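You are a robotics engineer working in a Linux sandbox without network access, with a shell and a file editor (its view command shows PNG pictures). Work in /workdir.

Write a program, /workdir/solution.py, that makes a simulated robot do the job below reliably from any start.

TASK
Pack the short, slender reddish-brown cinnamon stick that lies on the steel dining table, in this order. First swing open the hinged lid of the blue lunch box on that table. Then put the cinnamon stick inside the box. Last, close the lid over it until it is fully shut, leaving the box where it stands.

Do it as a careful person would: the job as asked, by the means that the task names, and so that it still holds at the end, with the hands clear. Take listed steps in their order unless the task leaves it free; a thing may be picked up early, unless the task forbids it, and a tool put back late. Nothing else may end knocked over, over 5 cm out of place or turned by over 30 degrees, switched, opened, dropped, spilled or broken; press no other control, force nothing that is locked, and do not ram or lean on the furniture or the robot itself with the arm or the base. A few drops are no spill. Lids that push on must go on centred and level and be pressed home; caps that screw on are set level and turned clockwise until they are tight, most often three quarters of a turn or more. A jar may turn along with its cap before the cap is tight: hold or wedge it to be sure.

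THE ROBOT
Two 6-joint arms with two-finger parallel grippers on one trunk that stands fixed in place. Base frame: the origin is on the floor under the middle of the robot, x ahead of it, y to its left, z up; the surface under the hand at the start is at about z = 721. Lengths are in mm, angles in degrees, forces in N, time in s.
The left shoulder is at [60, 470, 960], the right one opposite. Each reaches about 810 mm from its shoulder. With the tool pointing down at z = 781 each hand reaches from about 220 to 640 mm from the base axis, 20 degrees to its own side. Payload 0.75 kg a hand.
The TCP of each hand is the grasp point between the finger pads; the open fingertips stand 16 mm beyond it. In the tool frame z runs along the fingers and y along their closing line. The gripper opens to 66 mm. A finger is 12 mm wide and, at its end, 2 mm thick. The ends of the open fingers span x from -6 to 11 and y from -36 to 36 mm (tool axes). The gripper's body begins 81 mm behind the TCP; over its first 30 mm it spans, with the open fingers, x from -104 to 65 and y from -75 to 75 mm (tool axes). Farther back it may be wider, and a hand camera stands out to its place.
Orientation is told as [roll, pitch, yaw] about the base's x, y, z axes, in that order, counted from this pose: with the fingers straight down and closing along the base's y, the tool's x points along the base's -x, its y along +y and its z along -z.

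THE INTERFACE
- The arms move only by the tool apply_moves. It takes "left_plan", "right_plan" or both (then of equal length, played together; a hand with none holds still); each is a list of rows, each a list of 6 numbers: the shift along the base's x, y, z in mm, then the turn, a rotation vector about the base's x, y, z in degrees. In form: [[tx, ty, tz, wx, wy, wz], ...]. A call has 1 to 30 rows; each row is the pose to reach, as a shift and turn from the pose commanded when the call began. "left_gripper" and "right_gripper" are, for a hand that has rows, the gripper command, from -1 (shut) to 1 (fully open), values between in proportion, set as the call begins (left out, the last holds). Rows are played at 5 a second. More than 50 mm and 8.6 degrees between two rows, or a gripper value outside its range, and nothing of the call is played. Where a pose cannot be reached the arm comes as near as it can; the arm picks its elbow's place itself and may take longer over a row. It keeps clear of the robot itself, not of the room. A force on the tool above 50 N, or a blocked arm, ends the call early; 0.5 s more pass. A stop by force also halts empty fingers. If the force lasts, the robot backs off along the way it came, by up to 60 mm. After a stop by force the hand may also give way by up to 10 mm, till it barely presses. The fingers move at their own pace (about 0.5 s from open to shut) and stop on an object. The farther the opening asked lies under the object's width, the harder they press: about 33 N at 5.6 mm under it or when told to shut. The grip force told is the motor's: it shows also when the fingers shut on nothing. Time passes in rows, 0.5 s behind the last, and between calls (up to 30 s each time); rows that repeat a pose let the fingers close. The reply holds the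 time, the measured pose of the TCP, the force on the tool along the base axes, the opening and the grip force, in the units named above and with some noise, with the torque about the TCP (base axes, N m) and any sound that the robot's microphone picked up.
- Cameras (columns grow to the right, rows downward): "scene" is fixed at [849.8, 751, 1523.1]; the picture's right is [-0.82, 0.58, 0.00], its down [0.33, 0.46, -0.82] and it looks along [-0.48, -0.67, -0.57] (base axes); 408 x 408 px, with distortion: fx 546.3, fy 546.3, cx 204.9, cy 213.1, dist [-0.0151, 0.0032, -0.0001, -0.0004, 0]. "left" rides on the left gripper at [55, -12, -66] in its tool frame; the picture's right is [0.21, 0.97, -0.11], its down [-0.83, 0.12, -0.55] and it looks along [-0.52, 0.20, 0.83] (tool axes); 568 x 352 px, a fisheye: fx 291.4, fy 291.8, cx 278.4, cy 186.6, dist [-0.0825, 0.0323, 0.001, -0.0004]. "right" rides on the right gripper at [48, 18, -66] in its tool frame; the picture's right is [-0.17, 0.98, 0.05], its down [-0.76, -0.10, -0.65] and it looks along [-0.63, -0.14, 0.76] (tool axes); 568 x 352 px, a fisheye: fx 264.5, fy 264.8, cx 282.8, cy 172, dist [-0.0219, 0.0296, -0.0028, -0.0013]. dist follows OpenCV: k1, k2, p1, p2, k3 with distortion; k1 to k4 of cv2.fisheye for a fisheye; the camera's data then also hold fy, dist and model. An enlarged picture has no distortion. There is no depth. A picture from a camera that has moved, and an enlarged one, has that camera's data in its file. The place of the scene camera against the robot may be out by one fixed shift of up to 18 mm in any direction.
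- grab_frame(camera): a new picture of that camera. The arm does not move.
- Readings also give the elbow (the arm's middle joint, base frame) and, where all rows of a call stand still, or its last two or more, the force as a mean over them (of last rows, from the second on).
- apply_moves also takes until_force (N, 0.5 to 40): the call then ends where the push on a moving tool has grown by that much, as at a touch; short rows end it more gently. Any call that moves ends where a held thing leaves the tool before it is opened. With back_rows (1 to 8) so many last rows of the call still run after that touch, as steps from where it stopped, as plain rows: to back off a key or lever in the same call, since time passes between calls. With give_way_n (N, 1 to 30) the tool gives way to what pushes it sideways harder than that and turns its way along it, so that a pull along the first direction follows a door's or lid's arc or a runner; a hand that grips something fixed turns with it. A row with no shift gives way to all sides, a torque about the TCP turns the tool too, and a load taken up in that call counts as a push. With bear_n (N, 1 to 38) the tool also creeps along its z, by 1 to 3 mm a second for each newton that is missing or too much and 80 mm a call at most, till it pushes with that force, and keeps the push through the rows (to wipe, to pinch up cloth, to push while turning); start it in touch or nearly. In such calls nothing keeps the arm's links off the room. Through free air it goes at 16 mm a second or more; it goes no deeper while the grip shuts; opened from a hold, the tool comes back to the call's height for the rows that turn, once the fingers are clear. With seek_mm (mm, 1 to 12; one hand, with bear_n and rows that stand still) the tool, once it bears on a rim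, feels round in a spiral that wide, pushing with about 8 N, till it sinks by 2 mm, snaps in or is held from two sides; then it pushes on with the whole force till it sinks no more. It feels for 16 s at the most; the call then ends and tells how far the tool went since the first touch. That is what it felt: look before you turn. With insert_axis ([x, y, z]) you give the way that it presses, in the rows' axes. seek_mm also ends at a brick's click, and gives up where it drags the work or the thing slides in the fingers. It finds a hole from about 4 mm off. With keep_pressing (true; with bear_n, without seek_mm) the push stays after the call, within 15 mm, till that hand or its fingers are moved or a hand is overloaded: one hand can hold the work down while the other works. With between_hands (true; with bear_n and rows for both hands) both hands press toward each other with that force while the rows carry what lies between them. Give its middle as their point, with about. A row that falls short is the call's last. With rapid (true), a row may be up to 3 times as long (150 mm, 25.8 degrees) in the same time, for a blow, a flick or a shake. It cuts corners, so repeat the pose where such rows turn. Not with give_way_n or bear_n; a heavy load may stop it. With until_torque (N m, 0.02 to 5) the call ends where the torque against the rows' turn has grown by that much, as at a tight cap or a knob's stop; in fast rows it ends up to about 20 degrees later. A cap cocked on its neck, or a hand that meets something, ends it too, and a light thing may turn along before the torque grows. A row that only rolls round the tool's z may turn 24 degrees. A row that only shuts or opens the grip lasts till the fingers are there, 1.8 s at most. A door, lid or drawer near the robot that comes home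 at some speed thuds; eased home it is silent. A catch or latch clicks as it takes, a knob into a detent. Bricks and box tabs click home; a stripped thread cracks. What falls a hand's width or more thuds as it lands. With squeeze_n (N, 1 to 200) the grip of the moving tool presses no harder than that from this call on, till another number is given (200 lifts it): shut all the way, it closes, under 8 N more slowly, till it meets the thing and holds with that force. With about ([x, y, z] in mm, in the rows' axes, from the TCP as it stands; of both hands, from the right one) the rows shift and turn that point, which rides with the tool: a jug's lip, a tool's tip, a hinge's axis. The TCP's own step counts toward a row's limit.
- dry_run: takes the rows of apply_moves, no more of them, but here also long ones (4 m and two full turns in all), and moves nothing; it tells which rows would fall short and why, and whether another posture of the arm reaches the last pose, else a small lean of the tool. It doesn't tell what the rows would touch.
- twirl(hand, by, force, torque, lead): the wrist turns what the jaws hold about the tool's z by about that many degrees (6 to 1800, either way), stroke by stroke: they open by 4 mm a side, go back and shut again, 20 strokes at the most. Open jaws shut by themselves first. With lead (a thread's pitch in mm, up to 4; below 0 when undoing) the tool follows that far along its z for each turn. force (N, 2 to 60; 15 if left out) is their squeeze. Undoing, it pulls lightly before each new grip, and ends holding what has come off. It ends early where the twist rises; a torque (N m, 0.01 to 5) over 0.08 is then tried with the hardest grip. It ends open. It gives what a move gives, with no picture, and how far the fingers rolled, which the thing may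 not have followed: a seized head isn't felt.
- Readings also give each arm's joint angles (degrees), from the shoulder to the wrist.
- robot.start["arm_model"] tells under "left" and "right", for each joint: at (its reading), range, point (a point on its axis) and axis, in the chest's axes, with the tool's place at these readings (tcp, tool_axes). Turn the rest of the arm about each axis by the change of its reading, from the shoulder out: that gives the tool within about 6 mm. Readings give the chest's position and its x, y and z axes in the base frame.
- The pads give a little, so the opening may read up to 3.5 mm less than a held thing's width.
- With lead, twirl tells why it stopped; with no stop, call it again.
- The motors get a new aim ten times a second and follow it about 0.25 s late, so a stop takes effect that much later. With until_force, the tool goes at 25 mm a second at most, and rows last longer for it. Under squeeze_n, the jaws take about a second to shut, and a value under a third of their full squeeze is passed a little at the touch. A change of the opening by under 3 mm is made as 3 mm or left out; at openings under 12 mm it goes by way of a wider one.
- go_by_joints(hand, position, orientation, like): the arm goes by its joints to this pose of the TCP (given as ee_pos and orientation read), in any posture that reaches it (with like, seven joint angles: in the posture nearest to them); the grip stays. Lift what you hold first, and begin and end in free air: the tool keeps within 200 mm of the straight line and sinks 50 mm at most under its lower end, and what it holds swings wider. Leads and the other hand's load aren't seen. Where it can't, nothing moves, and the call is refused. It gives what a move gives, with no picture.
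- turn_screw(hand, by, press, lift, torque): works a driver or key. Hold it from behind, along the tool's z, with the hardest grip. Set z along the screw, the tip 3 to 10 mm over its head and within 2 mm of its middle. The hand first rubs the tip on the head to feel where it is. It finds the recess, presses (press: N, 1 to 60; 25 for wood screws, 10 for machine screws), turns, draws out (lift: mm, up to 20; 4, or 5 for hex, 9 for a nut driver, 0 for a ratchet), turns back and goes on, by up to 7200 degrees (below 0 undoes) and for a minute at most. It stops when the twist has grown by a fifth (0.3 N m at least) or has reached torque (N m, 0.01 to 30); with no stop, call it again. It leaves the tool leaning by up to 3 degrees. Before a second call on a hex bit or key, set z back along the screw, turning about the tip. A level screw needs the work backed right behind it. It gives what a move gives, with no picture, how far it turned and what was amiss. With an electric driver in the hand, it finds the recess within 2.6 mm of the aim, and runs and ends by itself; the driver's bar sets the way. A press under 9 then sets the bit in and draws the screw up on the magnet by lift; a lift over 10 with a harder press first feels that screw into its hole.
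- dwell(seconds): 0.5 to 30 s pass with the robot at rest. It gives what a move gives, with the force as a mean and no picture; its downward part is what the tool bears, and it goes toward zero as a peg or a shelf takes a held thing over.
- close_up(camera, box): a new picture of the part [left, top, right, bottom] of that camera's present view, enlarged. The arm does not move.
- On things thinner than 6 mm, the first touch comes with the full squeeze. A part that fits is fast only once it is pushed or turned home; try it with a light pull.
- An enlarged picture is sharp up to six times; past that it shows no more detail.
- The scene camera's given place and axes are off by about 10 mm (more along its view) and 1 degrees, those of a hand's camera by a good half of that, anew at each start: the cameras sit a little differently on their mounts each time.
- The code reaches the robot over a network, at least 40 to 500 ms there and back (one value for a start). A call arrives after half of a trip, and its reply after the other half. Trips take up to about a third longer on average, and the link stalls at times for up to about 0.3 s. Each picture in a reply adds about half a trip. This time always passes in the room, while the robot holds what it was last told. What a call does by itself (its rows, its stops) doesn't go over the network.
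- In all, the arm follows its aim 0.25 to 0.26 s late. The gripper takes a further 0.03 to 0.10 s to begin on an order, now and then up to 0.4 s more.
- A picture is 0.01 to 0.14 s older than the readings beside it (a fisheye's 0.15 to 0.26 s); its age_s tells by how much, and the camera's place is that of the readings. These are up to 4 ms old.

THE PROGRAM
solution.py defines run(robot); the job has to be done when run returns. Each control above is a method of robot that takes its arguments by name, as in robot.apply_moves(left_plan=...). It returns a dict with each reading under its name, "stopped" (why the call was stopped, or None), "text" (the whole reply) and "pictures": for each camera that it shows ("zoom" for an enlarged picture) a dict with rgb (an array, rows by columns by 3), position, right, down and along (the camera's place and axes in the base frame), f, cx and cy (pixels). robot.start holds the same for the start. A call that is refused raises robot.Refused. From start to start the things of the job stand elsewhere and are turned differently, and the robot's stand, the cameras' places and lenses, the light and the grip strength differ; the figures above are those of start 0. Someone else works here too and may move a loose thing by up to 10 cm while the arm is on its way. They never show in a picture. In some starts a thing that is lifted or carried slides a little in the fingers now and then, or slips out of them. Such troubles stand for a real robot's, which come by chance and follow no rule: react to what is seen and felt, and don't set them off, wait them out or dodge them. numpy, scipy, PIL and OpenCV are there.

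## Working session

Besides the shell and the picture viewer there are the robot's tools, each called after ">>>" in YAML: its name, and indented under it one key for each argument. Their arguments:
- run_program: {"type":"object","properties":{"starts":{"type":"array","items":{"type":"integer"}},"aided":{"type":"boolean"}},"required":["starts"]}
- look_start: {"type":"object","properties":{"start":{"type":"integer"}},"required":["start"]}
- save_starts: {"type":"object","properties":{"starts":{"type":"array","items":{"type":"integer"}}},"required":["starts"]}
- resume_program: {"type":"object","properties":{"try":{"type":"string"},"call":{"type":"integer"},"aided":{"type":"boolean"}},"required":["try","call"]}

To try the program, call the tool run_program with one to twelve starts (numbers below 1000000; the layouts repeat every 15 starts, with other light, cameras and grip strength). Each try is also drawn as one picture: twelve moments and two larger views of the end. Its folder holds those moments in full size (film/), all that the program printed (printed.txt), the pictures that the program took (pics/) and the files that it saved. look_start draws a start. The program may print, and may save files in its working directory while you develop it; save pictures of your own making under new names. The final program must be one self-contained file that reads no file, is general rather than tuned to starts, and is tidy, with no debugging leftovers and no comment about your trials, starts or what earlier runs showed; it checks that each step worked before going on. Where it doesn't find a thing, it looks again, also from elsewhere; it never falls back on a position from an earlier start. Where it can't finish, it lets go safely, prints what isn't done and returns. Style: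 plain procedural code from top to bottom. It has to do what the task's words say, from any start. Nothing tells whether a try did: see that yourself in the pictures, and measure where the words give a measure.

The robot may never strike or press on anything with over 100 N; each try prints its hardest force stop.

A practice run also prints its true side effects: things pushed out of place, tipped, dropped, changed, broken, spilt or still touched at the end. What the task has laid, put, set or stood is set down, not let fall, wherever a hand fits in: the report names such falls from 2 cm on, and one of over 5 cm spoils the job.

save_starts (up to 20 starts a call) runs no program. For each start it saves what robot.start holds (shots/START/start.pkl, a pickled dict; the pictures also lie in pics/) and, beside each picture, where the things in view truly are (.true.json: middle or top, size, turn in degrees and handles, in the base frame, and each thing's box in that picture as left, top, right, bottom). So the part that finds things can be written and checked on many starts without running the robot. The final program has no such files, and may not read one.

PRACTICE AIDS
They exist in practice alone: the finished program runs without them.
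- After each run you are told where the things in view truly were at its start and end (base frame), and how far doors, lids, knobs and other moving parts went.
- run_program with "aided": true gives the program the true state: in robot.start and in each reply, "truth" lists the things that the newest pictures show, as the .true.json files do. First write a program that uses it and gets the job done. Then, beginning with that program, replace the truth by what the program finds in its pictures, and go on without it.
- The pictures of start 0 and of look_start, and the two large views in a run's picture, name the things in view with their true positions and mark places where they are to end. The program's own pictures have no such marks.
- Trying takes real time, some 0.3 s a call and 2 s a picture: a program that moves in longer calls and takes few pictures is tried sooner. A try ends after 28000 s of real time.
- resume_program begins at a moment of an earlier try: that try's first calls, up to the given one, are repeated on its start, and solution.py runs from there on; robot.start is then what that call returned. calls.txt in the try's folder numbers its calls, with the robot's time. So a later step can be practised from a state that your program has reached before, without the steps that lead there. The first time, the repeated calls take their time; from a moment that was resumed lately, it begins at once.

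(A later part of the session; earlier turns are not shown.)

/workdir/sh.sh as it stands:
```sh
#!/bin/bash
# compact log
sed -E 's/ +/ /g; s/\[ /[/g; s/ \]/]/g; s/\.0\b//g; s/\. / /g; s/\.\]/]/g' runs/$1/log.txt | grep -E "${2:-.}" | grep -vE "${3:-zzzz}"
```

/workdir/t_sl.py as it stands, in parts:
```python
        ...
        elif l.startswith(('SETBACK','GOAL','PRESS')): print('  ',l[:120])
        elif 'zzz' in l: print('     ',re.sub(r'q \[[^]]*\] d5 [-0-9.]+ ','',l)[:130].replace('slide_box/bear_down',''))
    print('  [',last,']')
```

```bash
cd /workdir && ./sh.sh 049_start164 | sed -E 's/ d5 [-0-9.]+//' | awk '/GOAL/{n++} n==2' | grep -v "park/" | cut -c1-260 | head -52
```

```text
GOAL [49 -20.5 2.9] 3 -32 [50.3 -16.6 4] (-165, 80, 0, 2, 28)
#79 approach/travel r [220 -154 889] e [-1.1 -2.6 -3.7] q [59 10 112 10 59 -86] F [1 0 6] 65.4 T [300 -154 154 2.6] 0 
#80 approach/travel r [176 -134 855] e [4.3 -3.4 3.9] q [66 13 116 12 52 -111] F [1 1 6] 65.4 T [300 -154 154 2.6] 0 right hand out of reach, approached as far as the arm can: row 7 (row 7: the arm would meet the robot's body; short by 5 mm and 3 degrees)
check right True 0.91 [-7.4 0.4 -0.3 -0.1 -1.3 0.2] [-1 0.2 -0.1 0.3 2.4 1.4]
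#82 push_box/glide r [177 -134 854] e [12.6 -5.7 32] q [66 13 116 12 51 -111] F [1 2 5] 0 19.1 T [300 -154 154 2.6] 0 right hand out of reach, approached as far as the arm can: row 1 (row 1: the arm would meet the robot's body; short by 6 mm and 0 degrees)
#83 settle/glide r [177 -134 853] e [12.7 -5.5 60.9] q [66 13 116 12 51 -111] F [2 1 5] 0 19.4 T [300 -154 154 2.6] 0 right hand out of reach, approached as far as the arm can: row 1 (row 1: the arm would meet the robot's body; short by 5 mm and 0 degrees)
#84 settle/glide r [177 -134 853] e [12.7 -5.6 60.9] q [66 13 116 12 51 -111] F [0 0 5] 0 18.9 T [300 -154 154 2.6] 0 right hand out of reach, approached as far as the arm can: row 1 (row 1: the arm would meet the robot's body; short by 6 mm and 0 degrees)
#85 settle/glide r [177 -134 853] e [12.7 -5.6 60.9] q [66 13 116 12 51 -111] F [0 -1 6] 0 18.8 T [300 -154 154 2.6] 0 right hand out of reach, approached as far as the arm can: row 1 (row 1: the arm would meet the robot's body; short by 7 mm and 0 degrees)
#86 push_box/glide r [177 -134 853] e [-50.5 25.1 60.9] q [66 13 116 12 51 -111] F [0 0 5] 0 18.9 T [300 -154 154 2.6] 0 right hand out of reach, approached as far as the arm can: row 1 (row 1: the arm would meet the robot's body; short by 5 mm and 0 degrees)
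#87 push_box/glide r [177 -134 853] e [-36.8 18.3 15.9] q [66 13 116 12 51 -111] F [0 0 4] 0 18.7 T [300 -154 154 2.6] 0 right hand out of reach, approached as far as the arm can: row 1 (row 1: the arm would meet the robot's body; short by 6 mm and 0 degrees)
#90 gaze/travel l [395 -35 881] e [-1.7 1.7 -11.9] q [46 50 49 30 72 -72] F [-19 21 0] 66.1 T [300 -154 154 2.6] 0 
check left False 0 [42.9 -16.2 -0.3 3.8 -1.3 0.2] [1.8 -0.5 0.5 -1.8 -1.6 0.9]
#92 gaze/travel l [347 -7 898] e [-0.2 -0.3 -1.7] q [45 36 76 44 62 -24] F [15 -16 -3] 66.1 T [300 -154 154 2.6] 0 
check left True 0.97 [-3 -1.1 -0.3 -0.1 -1.3 0.1] [1.7 -0.4 0.5 -2.2 -2.3 0.6]
#94 gaze/travel l [413 -7 986] e [1.7 -1.2 10.1] q [44 36 55 28 72 -130] F [-12 9 -9] 66.1 T [300 -154 154 2.6] 0 
check left True 0.97 [-3.6 -1.2 -0.2 -0.2 -1.3 0.3] [1.7 -0.3 0.5 -2.3 -2.1 0.8]
LID 2.88 2.6
PLAN the lid's rim {'cost': 30, 'prop': {'hand': 'left', 'spot': (0, -66, 90), 'lower': -1, 'shut': (20, 30), 'wide': (0, -60), 'cost': 10}, 'fork': {'hand': 'right', 'spot': (-92.5, -58.5, 45), 'lower': 1, 'shut': (20, 50), 'wide': (0, 0), 'cost': 20}}
#98 approach/travel r [428 -183 877] e [-2.8 0.1 -6.6] q [27 50 57 31 103 96] F [-20 -9 1] 65.4 T [300 -154 154 2.6] 0 
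check right True 0.95 [-5.2 -1.5 0.2 -0.7 -1.3 0.2] [-0.9 -0 -0.1 0.5 2.5 1.5]
#100 approach/travel l [498 97 940] e [-1.2 0.5 -9.6] q [40 21 100 -34 10 -38] F [-9 9 3] 66.1 T [300 -154 154 2.6] 0 
#101 approach/travel l [441 14 900] e [-57.6 -83.1 -40.6] q [45 29 100 -58 -10 -39] F [-2 0 4] 66.1 T [300 -154 154 2.6] 0 
#102 approach/travel l [315 -40 838] e [-3.4 3.4 -4.4] q [50 38 100 -73 -36 -53] F [-9 9 5] 66.1 T [300 -154 154 2.6] 0 
check left True 0.94 [-5.2 -0.8 0.3 -0.7 -1.3 0] [1.8 -0.3 0.3 -2.3 -1.7 0.7]
#104 settle/glide l [316 -77 812] e [0.4 0.7 -1.5] q [53 46 92 -71 -34 -54] F [-8 14 7] 66.1 T [300 -154 154 2.6] 0 
#105 raise_lid/swing_lid l [314 -98 803] e [-0.4 0.2 1] q [54 49 87 -72 -32 -52] F [-7 15 8] 65.7 T [300 -155 154 2.6] 0 
#106 raise_lid/swing_lid l [312 -102 807] e [-1 0.7 -8] q [55 48 85 -82 -28 -42] F [1 1 -9] 66.1 T [300 -157 154 3.5] 0 
#107 raise_lid/swing_lid l [313 -109 831] e [0.9 -0.9 -1.5] q [56 46 82 -93 -29 -31] F [-1 2 -8] 66.1 T [300 -159 153 13.3] 0 
#108 raise_lid/swing_lid l [309 -117 854] e [0.9 -0.4 0.7] q [56 45 79 -102 -31 -21] F [-1 1 -8] 66.1 T [299 -162 153 22.9] 0 
check right True 0.84 [-4.3 -0.1 0.4 -1 -1.3 0.4] [-0.9 0 -0 0.6 2.2 1.5]
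#110 settle/glide r [400 -186 846] e [-1.4 -1.2 -2] q [27 46 71 31 93 91] F [18 8 -6] 65.4 T [299 -162 153 22.9] 0 
#111 settle/glide r [403 -184 849] e [1 0.7 1] q [27 46 71 32 93 91] F [1 0 -6] 65.4 T [299 -162 153 22.9] 0 
#112 raise_lid/swing_lid r [374 -174 823] e [1.5 -2.3 6.6] q [29 45 79 33 86 89] F [17 3 3] 66.1 1.5 T [299 -162 153 22.6] 0 
#113 raise_lid/swing_lid r [362 -189 836] e [-4.4 0.1 -9.9] q [27 41 85 36 86 77] F [14 9 -7] 63.1 T [293 -164 150 26.5] 0 
#114 raise_lid/swing_lid l [312 -95 874] e [0.7 -1.2 3.5] q [54 39 84 -101 -32 -22] F [10 -17 -8] 66.1 T [293 -164 150 26.5] 0 
#115 swing_lid/glide l [316 -63 909] e [0.5 -1.1 2.6] q [52 32 90 -105 -34 -20] F [10 -15 -7] 66.1 T [293 -164 150 26.5] 0 
#120 raise_lid/swing_lid r [357 -218 874] e [1.1 1.1 2.4] q [23 33 92 37 87 61] F [14 7 -6] 58.1 T [292 -166 146 44.8] 0 
#121 raise_lid/swing_lid r [338 -263 887] e [0.4 0.8 1.3] q [17 25 103 37 85 38] F [13 5 -5] 51.3 T [299 -181 135 60.1] 0 
#122 raise_lid/swing_lid r [321 -303 882] e [-0.5 -0.5 1.4] q [12 20 113 35 81 17] F [12 3 -5] 45.2 T [306 -185 130 77.5] 0 
#123 raise_lid/swing_lid r [348 -323 912] e [1.5 1.6 1.1] q [8 20 106 33 88 18] F [-1 1 -9] 66.1 T [306 -185 130 77.5] 0 
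#124 swing_lid/glide r [370 -343 948] e [0.1 -0.4 -1.4] q [5 19 98 31 96 21] F [-1 0 -8] 66.1 T [306 -185 130 77.5] 0 
#126 gaze/travel l [351 -1 909] e [-0.3 2.6 -10.6] q [39 35 97 96 59 81] F [-10 11 4] 66.1 T [306 -185 130 77.5] 0 
#127 gaze/travel l [360 -15 903] e [0.7 -0.7 0.8] q [40 37 97 105 58 82] F [-6 8 4] 66.1 T [306 -185 130 77.5] 0 
check left True 0.65 [-7.6 -2.9 0 -0.1 -1.3 28.4] [1.6 -0.4 0.5 -2.2 -2.2 0.7]
#129 gaze/travel l [361 -21 902] e [-1.1 1.3 -12.5] q [41 37 97 107 56 83] F [0 3 -8] 66.1 T [306 -185 130 77.5] 0 
check left True 0.84 [-7.5 -2.4 -0 -1.2 -1.3 2.1] [1.7 -0.4 0.4 -2.3 -2.1 0.4]
LID 79.64 77.5
PLAN the lid's rim {'cost': 32, 'prop': {'hand': 'left', 'spot': (0, -66, 90), 'lower': -1, 'shut': (40, 30), 'wide': (0, -60), 'cost': 22}, 'fork': {'hand': 'right', 'spot': (-92.5, -58.5, 45), 'lower': 1, 'shut': (0, 40), 'wide': (0, 0), 'cost': 10}}
#133 approach/travel r [423 -248 884] e [-2.9 -0.2 -4.6] q [21 44 68 25 103 107] F [-19 -6 0] 66.1 T [306 -185 130 77.6] 0 
check right True 0.76 [-5.9 -3.2 0 -1 -1.3 1.2] [-0.9 -0 -0.1 0.5 2.6 2]
#135 approach/travel l [534 90 1078] e [1.1 -0.1 -12.5] q [38 15 91 -35 9 -38] F [-10 11 0] 66.1 T [306 -185 130 77.6] 0 
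#136 approach/travel l [534 87 1085] e [2 -2.7 -5.2] q [39 15 90 -45 9 -28] F [0 5 -4] 66.1 T [306 -185 130 77.6] 0 
```

```bash
cd /workdir && wc -l src/*.py && cat src/a_head.py
```

```text
  195 src/a_head.py
  245 src/b_move.py
  320 src/c_see.py
   57 src/d_stick.py
  647 src/e_task.py
 1464 total
"""Open the lunch box, lay the cinnamon stick in it and press the lid shut.

The box is light and its catch is stiff. So one hand backs the box up from behind while the
other sets one fingertip on the body's rim, the other under the lid's lip, and twists. It props
the lid up, and the first hand swings it with its open fingers as a fork.
Lengths are in mm, angles in degrees, forces in N.
"""
from contextlib import suppress
from functools import lru_cache
from itertools import compress, groupby, product
from types import SimpleNamespace

import cv2
import numpy as np
from scipy.optimize import least_squares
from scipy.spatial import ConvexHull
from scipy.spatial.distance import cdist
from scipy.spatial.transform import Rotation

X, Y, Z = np.eye(3)
SIDE = {"left": 1, "right": -1}
OTHER = {"left": "right", "right": "left"}
S = SimpleNamespace()  # the robot, its last readings, the arms' aims and what is known of the room


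class Setback(Exception):
    """A step did not work."""


# ---------------------------------------------------------------- geometry

def unit(v):
    return v / (np.linalg.norm(v, axis=-1, keepdims=True) + 1e-12)


def rot(axis, degrees=1.0):
    return cv2.Rodrigues(np.radians(degrees) * np.asarray(axis, float))[0]


def turn_between(first, second):
    return Rotation.from_matrix(second @ first.T).as_rotvec(degrees=True)


def heading(v):
    return np.degrees(np.arctan2(v[1], v[0]))


def pointing(azimuth, dip, roll=0.0):
    """Tool axes for fingers that point along an azimuth and dip below level."""
    return rot(Z, azimuth) @ rot(Y, 90 + dip) @ rot(Z, roll)


def raised(place, height, back=0.0):
    """A pose lifted, and drawn back along the fingers."""
    return place[0] + Z * height - place[1] @ Z * back, place[1]


def corners(xs, ys, zs):
    return np.array(list(product(xs, ys, zs)), float)


def ring(half_length, half_width, radius, z):
    t = np.linspace(0, np.pi / 2, 7)
    arc = np.c_[half_length + radius * (np.cos(t) - 1), half_width + radius * (np.sin(t) - 1), 0 * t + z]
    return np.concatenate([arc * [a, b, 1] for a in (1, -1) for b in (1, -1)])


def bar(xs, y, z, radius):
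    return np.array([[x, y + radius * np.cos(t), z + radius * np.sin(t)]
                     for x in xs for t in np.arange(10) * np.pi / 5])


def finger(side, opening):
    """Corners of one finger in the tool frame; the first four are its tip."""
    shape = np.array([[-1.25, -1.5, 16], [8.05, -1.5, 16], [-1.25, .95, 16], [8.05, .95, 16],
                      [-11.8, 1.25, -14], [18, 1.25, -14], [-8, 13.9, -14], [13.95, 13.9, -14],
                      [-26, 5, -55], [30, 5, -50], [-20, 28, -45], [23, 28, -42],
                      [-26, 5, -80], [26, 5, -80], [26, 28, -80], [-26, 28, -80]])
    return (shape + Y * opening / 2) * [1, side, 1]


# The lunch box's proportions as convex parts, for a length of 200. Its front faces -y.
BODY = np.r_[ring(90.2, 58, 18.7, 0), ring(94.5, 60.3, 23, 3.2), ring(100, 65.8, 25.1, 40.8)]
LID = np.r_[ring(98.3, 63.3, 24, 41), ring(100, 65.8, 25.1, 43.9), ring(97.2, 63, 22.3, 64.3),
            ring(94.1, 59.9, 19.2, 67.4), ring(74.5, 40.3, 8, 68.5)]
LIP = np.r_[bar((-31.7, 31.7), -67.4, 47.4, 4.1), bar((-31.7, 31.7), -64, 47.4, 4.1)]
FLAP = np.r_[corners((-22.8, 22.8), (-63.2, -65.7), [22]), corners((-22.8, 22.8), (-65.8, -68.3), [41])]
KNUCKLE = bar((37.3, 74.2), 66.7, 40.3, 3.8)
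HINGE = np.array([0, 67.5, 42.6])
BODY_FACES, LID_FACES = (np.unique(ConvexHull(p).equations.round(3), axis=0) for p in (BODY, LID))
AJAR, LID_OPEN = 1.3, 105.0
FRICTION_RADIUS = 120  # how far from its middle the sliding box rubs on the table

# One estimate holds the box (x, y, table height, yaw, scale, lid angle), the scene camera's
# error, and each arm's joint errors: a lasting part, and one that changes with the posture.
BOX, SCENE = np.arange(6), np.arange(6, 12)
LASTING = {"left": np.arange(12, 18), "right": np.arange(18, 24)}
PASSING = {"left": np.arange(24, 30), "right": np.arange(30, 36)}
BOX_SPREAD = [40, 40, 8, 10, .08, .5]
SCENE_SPREAD = [9, 9, 9, .7, .7, .7]
LASTING_SPREAD = [1.2, 1.2, 1.5, 3, 2, 3]
PASSING_SPREAD = [.15, .2, .25, .5, .5, .5]


def swung(points, lid):
    return (points - HINGE) @ rot(X, -lid).T + HINGE


def from_box(points, box):
    return box[4] * np.asarray(points, float) @ rot(Z, box[3]).T + box[:3]


def box_shift(first, second):
    """How far two places of the box lie apart; a turn counts too."""
    ends = [[-50, 0, 0], [50, 0, 0]]
    return np.linalg.norm((from_box(ends, first) - from_box(ends, second))[:, :2], axis=1).max()


def box_parts(box):
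    parts = BODY, swung(LID, box[5]), swung(LIP, box[5]), KNUCKLE, KNUCKLE * [-1, 1, 1]
    return [from_box(part, box) for part in parts]


def box_gap(points, box):
    """How far points of the base frame lie from the box's hollow body and from its lid."""
    local = (points - box[:3]) @ rot(Z, box[3]) / box[4]
    body = local @ BODY_FACES[:, :3].T + BODY_FACES[:, 3]
    body = np.maximum(body.max(1), -3 - body[:, BODY_FACES[:, 2] < .9].max(1))
    lid = (swung(local, -box[5]) @ LID_FACES[:, :3].T + LID_FACES[:, 3]).max(1)
    return np.minimum(body, lid) * box[4]


# ---------------------------------------------------------------- arms

UPPER_ARM, FOREARM, HAND, BEND = 305.9, 299.8, 199.85, 11.24


def shoulder(hand):
    return np.array([60, 470 * SIDE[hand], 960.0])


def links(hand, q):
    """Elbow, wrist and tool axes for six joint angles."""
    side = SIDE[hand]
    waist = rot(Z, -side * q[0])
    elbow = shoulder(hand) + waist @ rot(Y, q[1] + BEND) @ Z * UPPER_ARM
    fore = waist @ rot(Y, q[1] + q[2])
    axes = fore @ rot(Z, -side * q[3]) @ rot(Y, q[4]) @ rot(Z, -side * q[5])
    return elbow, elbow + fore @ Z * FOREARM, axes


def forward(hand, q):
    _, wrist, axes = links(hand, q)
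    return wrist + axes @ Z * HAND, axes


def inverse(hand, position, axes, bend=1):
    """Joint angles for a pose, with the wrist bent one way (1) or the other (-1). None where it is too far."""
    side = SIDE[hand]
    wrist = position - axes @ Z * HAND - shoulder(hand)
    far = np.linalg.norm(wrist)
    if not 100 < far < UPPER_ARM + FOREARM:
        return None
    lift = np.arccos((UPPER_ARM ** 2 + far ** 2 - FOREARM ** 2) / (2 * UPPER_ARM * far))
    fold = np.arccos((UPPER_ARM ** 2 + FOREARM ** 2 - far ** 2) / (2 * UPPER_ARM * FOREARM))
    q1 = np.degrees(np.arccos(wrist[2] / far) - lift) - BEND
    q2 = 180 - np.degrees(fold) + BEND
    m = (rot(Z, heading(wrist)) @ rot(Y, q1 + q2)).T @ axes
    return np.array([-side * heading(wrist), q1, q2, -side * heading(bend * m[:, 2]),
                     bend * np.degrees(np.arccos(np.clip(m[2, 2], -1, 1))), -side * heading(bend * m[2] * [-1, 1, 1])])


def read_pose(hand):
    turn = Rotation.from_euler("xyz", S.last[hand + "_orientation"], degrees=True).as_matrix()
    return np.array(S.last[hand + "_ee_pos"], float), turn @ np.diag([-1.0, 1, -1])


def read_joints(hand):
    told = np.delete(S.last[hand + "_joint angles"], 2)
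    finer = inverse(hand, *read_pose(hand), np.sign(told[4]))
    return finer if finer is not None and np.abs(finer - told).max() < 2 else told


def joint_error(hand):
    return S.known[LASTING[hand]] + S.known[PASSING[hand]]


def joints(hand):
    return read_joints(hand) + joint_error(hand)


def pose(hand):
    return forward(hand, joints(hand))
```

```bash
cd /workdir && cat src/b_move.py
```

```text
# ---------------------------------------------------------------- planning

LOWEST, HIGHEST = np.array([-170, -95, 22, -168, -100, -170]), np.array([170, 68, 165, 168, 122, 170])
PALM = np.r_[corners((-30, 30), (-75, -38, 0, 38, 75), (-81, -111)), corners((-104, -65), (-25, 25), (-81, -120)),
             corners((40, 65), (-28, 28), (-50, -80))]


def arm_balls(hand, q, opening):
    """Middles and radii of balls that cover an arm. The first 16 are the fingers' ends."""
    elbow, wrist, axes = links(hand, q)
    fingers = np.stack([finger(1, opening), finger(-1, opening)], 1).reshape(-1, 3)
    tool = np.r_[fingers, PALM, [[0, 0, -135], [0, 0, -165]]]
    along = np.linspace(0, 1, 8)[:, None]
    middles = np.r_[(tool + Z * HAND) @ axes.T + wrist, wrist + (elbow - wrist) * along]
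    return middles, np.r_[np.zeros(len(tool) - 2), np.full(10, 38)]


def gap_between(first, second):
    return (cdist(first[0], second[0]) - first[1][:, None] - second[1]).min() - 25


def clearance(hand, q, opening, box, beside=None, working=False):
    """The least gap from an arm to the box, the table, low things on it, the trunk and the balls beside it.

    The fingers' ends of a working hand do not count."""
    balls = arm_balls(hand, q, opening)
    middles, radii = (part[16 * working:] for part in balls)
    aside = np.linalg.norm(middles[:, :2] - box[:2], axis=1) - 210
    gaps = [box_gap(middles, box), middles[:, 2] - box[2], np.maximum(middles[:, 0] - 180, middles[:, 2] - 835)]
    if S.stick is not None:
        aside = np.minimum(aside, np.linalg.norm(middles[:, :2] - S.stick.mean(0)[:2], axis=1) - 90)
        gaps.append(cdist(middles, np.linspace(*S.stick, 5)).min(1) - 12)
    gaps.append(np.maximum(middles[:, 2] - box[2] - 60, -aside))
    gap = (np.min(gaps, 0) - radii).min()
    return gap if beside is None else min(gap, gap_between(balls, beside))


def leeway(hand, q):
    """By how many degrees the joints stay within their ranges, and the wrist away from straight."""
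    told = q - joint_error(hand)
    return min((told - LOWEST).min(), (HIGHEST - told).min(), abs(told[4]) - 10)


def tightness(hand, path):
    return max(0, 15 - min(leeway(hand, q) for q in path))


def solve(hand, poses, bend, margin=0.0):
    """Joint angles along a run of poses, or None where the arm cannot follow it."""
    path = []
    for position, axes in poses:
        q = inverse(hand, position, axes, bend)
        if q is None or leeway(hand, q) < margin or path and np.abs(q - path[-1]).max() > 70:
            return None
        path.append(q)
    return path


def workable(hand, poses, opening, box, room):
    """Joint angles for a run of working poses that leave so much room, with the better bend of the wrist; or None."""
    paths = [path for path in (solve(hand, poses, bend) for bend in (1, -1)) if path]
    if paths and all(clearance(hand, q, opening, box, working=True) > room for q in paths[0]):
        return max(paths, key=lambda path: min(leeway(hand, q) for q in path))
    return None


def cheapest(plans, goal):
    plan = min(plans, key=lambda plan: plan.cost, default=None)
    if not plan:
        raise Setback("no arm reaches " + goal)
    note('PLAN', goal, brief(plan)) #D
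    return plan


def balls_now(hand):
    return arm_balls(hand, joints(hand), S.last[hand + "_opening"])


def stepped(hand, stations, step=28):
    """Joint angles through the stations, close enough together to be rows."""
    path = []
    for a, b in zip(stations, stations[1:]):
        poses = [forward(hand, q) for q in np.linspace(a, b, 7)]
        count = 6 * max(max(np.linalg.norm(p - o) / step, np.linalg.norm(turn_between(r, s)) / 5)
                        for (p, r), (o, s) in zip(poses, poses[1:]))
        path += list(np.linspace(a, b, int(max(count, np.abs(b - a).max() / 7)) + 2)[1:])
    return path


def route(hand, goal, opening):
    """A free way by the joints: straight if that is clear, else over two raised stations."""
    start, beside, dice = joints(hand), balls_now(OTHER[hand]), np.random.default_rng(0)
    ends = [(q, clearance(hand, q, opening, S.known[BOX], beside)) for q in (start, goal)]

    def free(q):
        need = min(25, *(gap - 2 + .5 * np.abs(q - end).max() for end, gap in ends))
        return clearance(hand, q, opening, S.known[BOX], beside) > need

    for attempt in range(1500):
        detours = [q - np.eye(6)[1] * dice.uniform(0, 15 + attempt / 30) + dice.normal(0, 1 + attempt / 50, 6)
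                   for q in (start, goal) if attempt]
        if all(leeway(hand, q) > 0 and free(q) for q in detours):
            path = stepped(hand, [start, *detours, goal])
            if all(map(free, path)):
                return path
    raise Setback("no free way for the %s arm" % hand)


# ---------------------------------------------------------------- moving

PLAY = np.array([.18, 1, .42, .3, .25, .1])  # how far each joint trails its aim
STIFFNESS = np.array([2.6, 4, 4, 1.3, 1.5, .3])  # N m for each degree
TIP = np.array([3.4, 0, 16])


def strain(hand, q, force, at=TIP):
    """How far the joints must be aimed past q for a point of the tool to push with a force."""
    points = [position + axes @ at for position, axes in (forward(hand, q + d) for d in np.eye(7, 6) * .01)]
    return (points[:6] - points[6]) @ force / np.radians(10) / STIFFNESS


def come_to_rest(hand, lead):
    """Take the joints as they stand for the aim that has been reached. This also takes up the arm's sag."""
    S.aim[hand], S.lead[hand], S.sent[hand] = read_joints(hand), lead, read_joints(hand) + lead


def take_reply(reply):
    S.last = reply
    S.touched |= any(box_gap(balls_now(hand)[0], S.known).min() < 10 for hand in SIDE)
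    if reply["stopped"]:
        for hand in SIDE:
            come_to_rest(hand, np.zeros(6))
        raise Setback(reply["stopped"])


def play(paths, strains=None, opening=None, **options):
    """Play joint paths, one for each hand named."""
    for first in range(0, max(map(len, paths.values())), 30):
        before = {hand: read_joints(hand) for hand in paths}
        for hand, path in paths.items():
            origin, axes = forward(hand, S.sent[hand])
            rows = options[hand + "_plan"] = []
            for k, q in list(enumerate(path - joint_error(hand)))[first:first + 30]:
                S.lead[hand] = (S.lead[hand] + (10 * (q - S.aim[hand])).clip(-PLAY, PLAY)).clip(-PLAY, PLAY)
                S.aim[hand], S.sent[hand] = q, q + S.lead[hand] + (strains[hand][k] if strains else 0)
                position, turned = forward(hand, S.sent[hand])
                rows.append(np.r_[position - origin, turn_between(axes, turned)].tolist())
            if opening is not None:
                options[hand + "_gripper"] = opening / 33 - 1
        take_reply(S.robot.apply_moves(**options))
        for hand in () if strains else paths:
            now = read_joints(hand)
            come_to_rest(hand, np.where(np.abs(now - before[hand]) > .15, np.sign(S.lead[hand]) * PLAY,
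                                        np.clip(S.sent[hand] - now, -PLAY, PLAY)))


def follow(hand, path, opening=None):
    play({hand: path + path[-1:]}, opening=opening)


def bear_down(hand, path, forces):
    play({hand: path}, {hand: [strain(hand, q, -Z * force) for q, force in zip(path, forces)]})


def grip(hand, opening, squeeze):
    play({hand: [joints(hand)] * 14}, opening=opening, squeeze_n=squeeze)


def travel(hand, goal, opening=None):
    """Go to a posture through free air. Rows cannot steer the wrist through straight; its joints can."""
    error = joint_error(hand)
    path = [joints(hand)] + route(hand, goal, S.last[hand + "_opening"] if opening is None else opening)
    for k, (bent, leg) in enumerate(groupby(path, lambda q: np.sign(int((q - error)[4] / 9)))):
        leg = list(leg)
        if bent and k:
            position, axes = forward(hand, leg[0] - error)
            angles = Rotation.from_matrix(axes * [-1, 1, -1]).as_euler("xyz", degrees=True)
            take_reply(S.robot.go_by_joints(hand=hand, position=position.tolist(), orientation=angles.tolist(),
                                            like=np.insert(leg[0] - error, 2, 0).tolist()))
            come_to_rest(hand, S.lead[hand])
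        if bent:
            follow(hand, leg, opening)


def line(start, end, step):
    turn = turn_between(start[1], end[1])
    count = int(max(np.linalg.norm(end[0] - start[0]) / step, np.linalg.norm(turn) / 4)) + 2
    return [(start[0] + (end[0] - start[0]) * f, rot(turn * f) @ start[1]) for f in np.arange(1, count + 1) / count]


def reach(hand, poses):
    path = solve(hand, poses, np.sign(read_joints(hand)[4]), -6)
    if path is None:
        raise Setback("the %s arm cannot reach that far" % hand)
    return path


def glide(hand, position, axes, step=8, opening=None):
    """Move the tool along a straight line."""
    follow(hand, reach(hand, line(pose(hand), (position, axes), step)), opening)


def settle(hand, position, axes):
    """Glide to a pose in free air, and make up for what the soft joints leave over."""
    for _ in range(3):
        glide(hand, position, axes)
        if np.linalg.norm(pose(hand)[0] - position) < 2 and np.linalg.norm(turn_between(pose(hand)[1], axes)) < 1.5:
            break


def load(hand):
    return S.last[hand + "_force"][2]


def touch_down(hand):
    """Lower the tool until it is felt to bear on something."""
    start, free = pose(hand), np.clip(load(hand), 7, 15)
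    for drop in np.arange(2, start[0][2] - S.known[2] + 15, 2):
        bear_down(hand, reach(hand, [raised(start, -drop)] * 2), [0, 0])
        if load(hand) > free + 5:
            break


def ease_off(hand, force):
    """Take all but this force off a tool that bears on something."""
    come_to_rest(hand, np.zeros(6))
    still, lift = [joints(hand)] * 2, 0
    while load(hand) > force and lift < 30:
        lift += .5 + (load(hand) - force) / 2
        bear_down(hand, still, [-lift] * 2)
    come_to_rest(hand, np.zeros(6))


def park(hand):
    goal = inverse(hand, np.array([330, 340 * SIDE[hand], 1060]), pointing(0, 90))
    if np.abs(goal - joints(hand)).max() > 10:
        travel(hand, goal)


def stand_clear(_=None):
    for hand in SIDE:
        park(hand)
    return True
```

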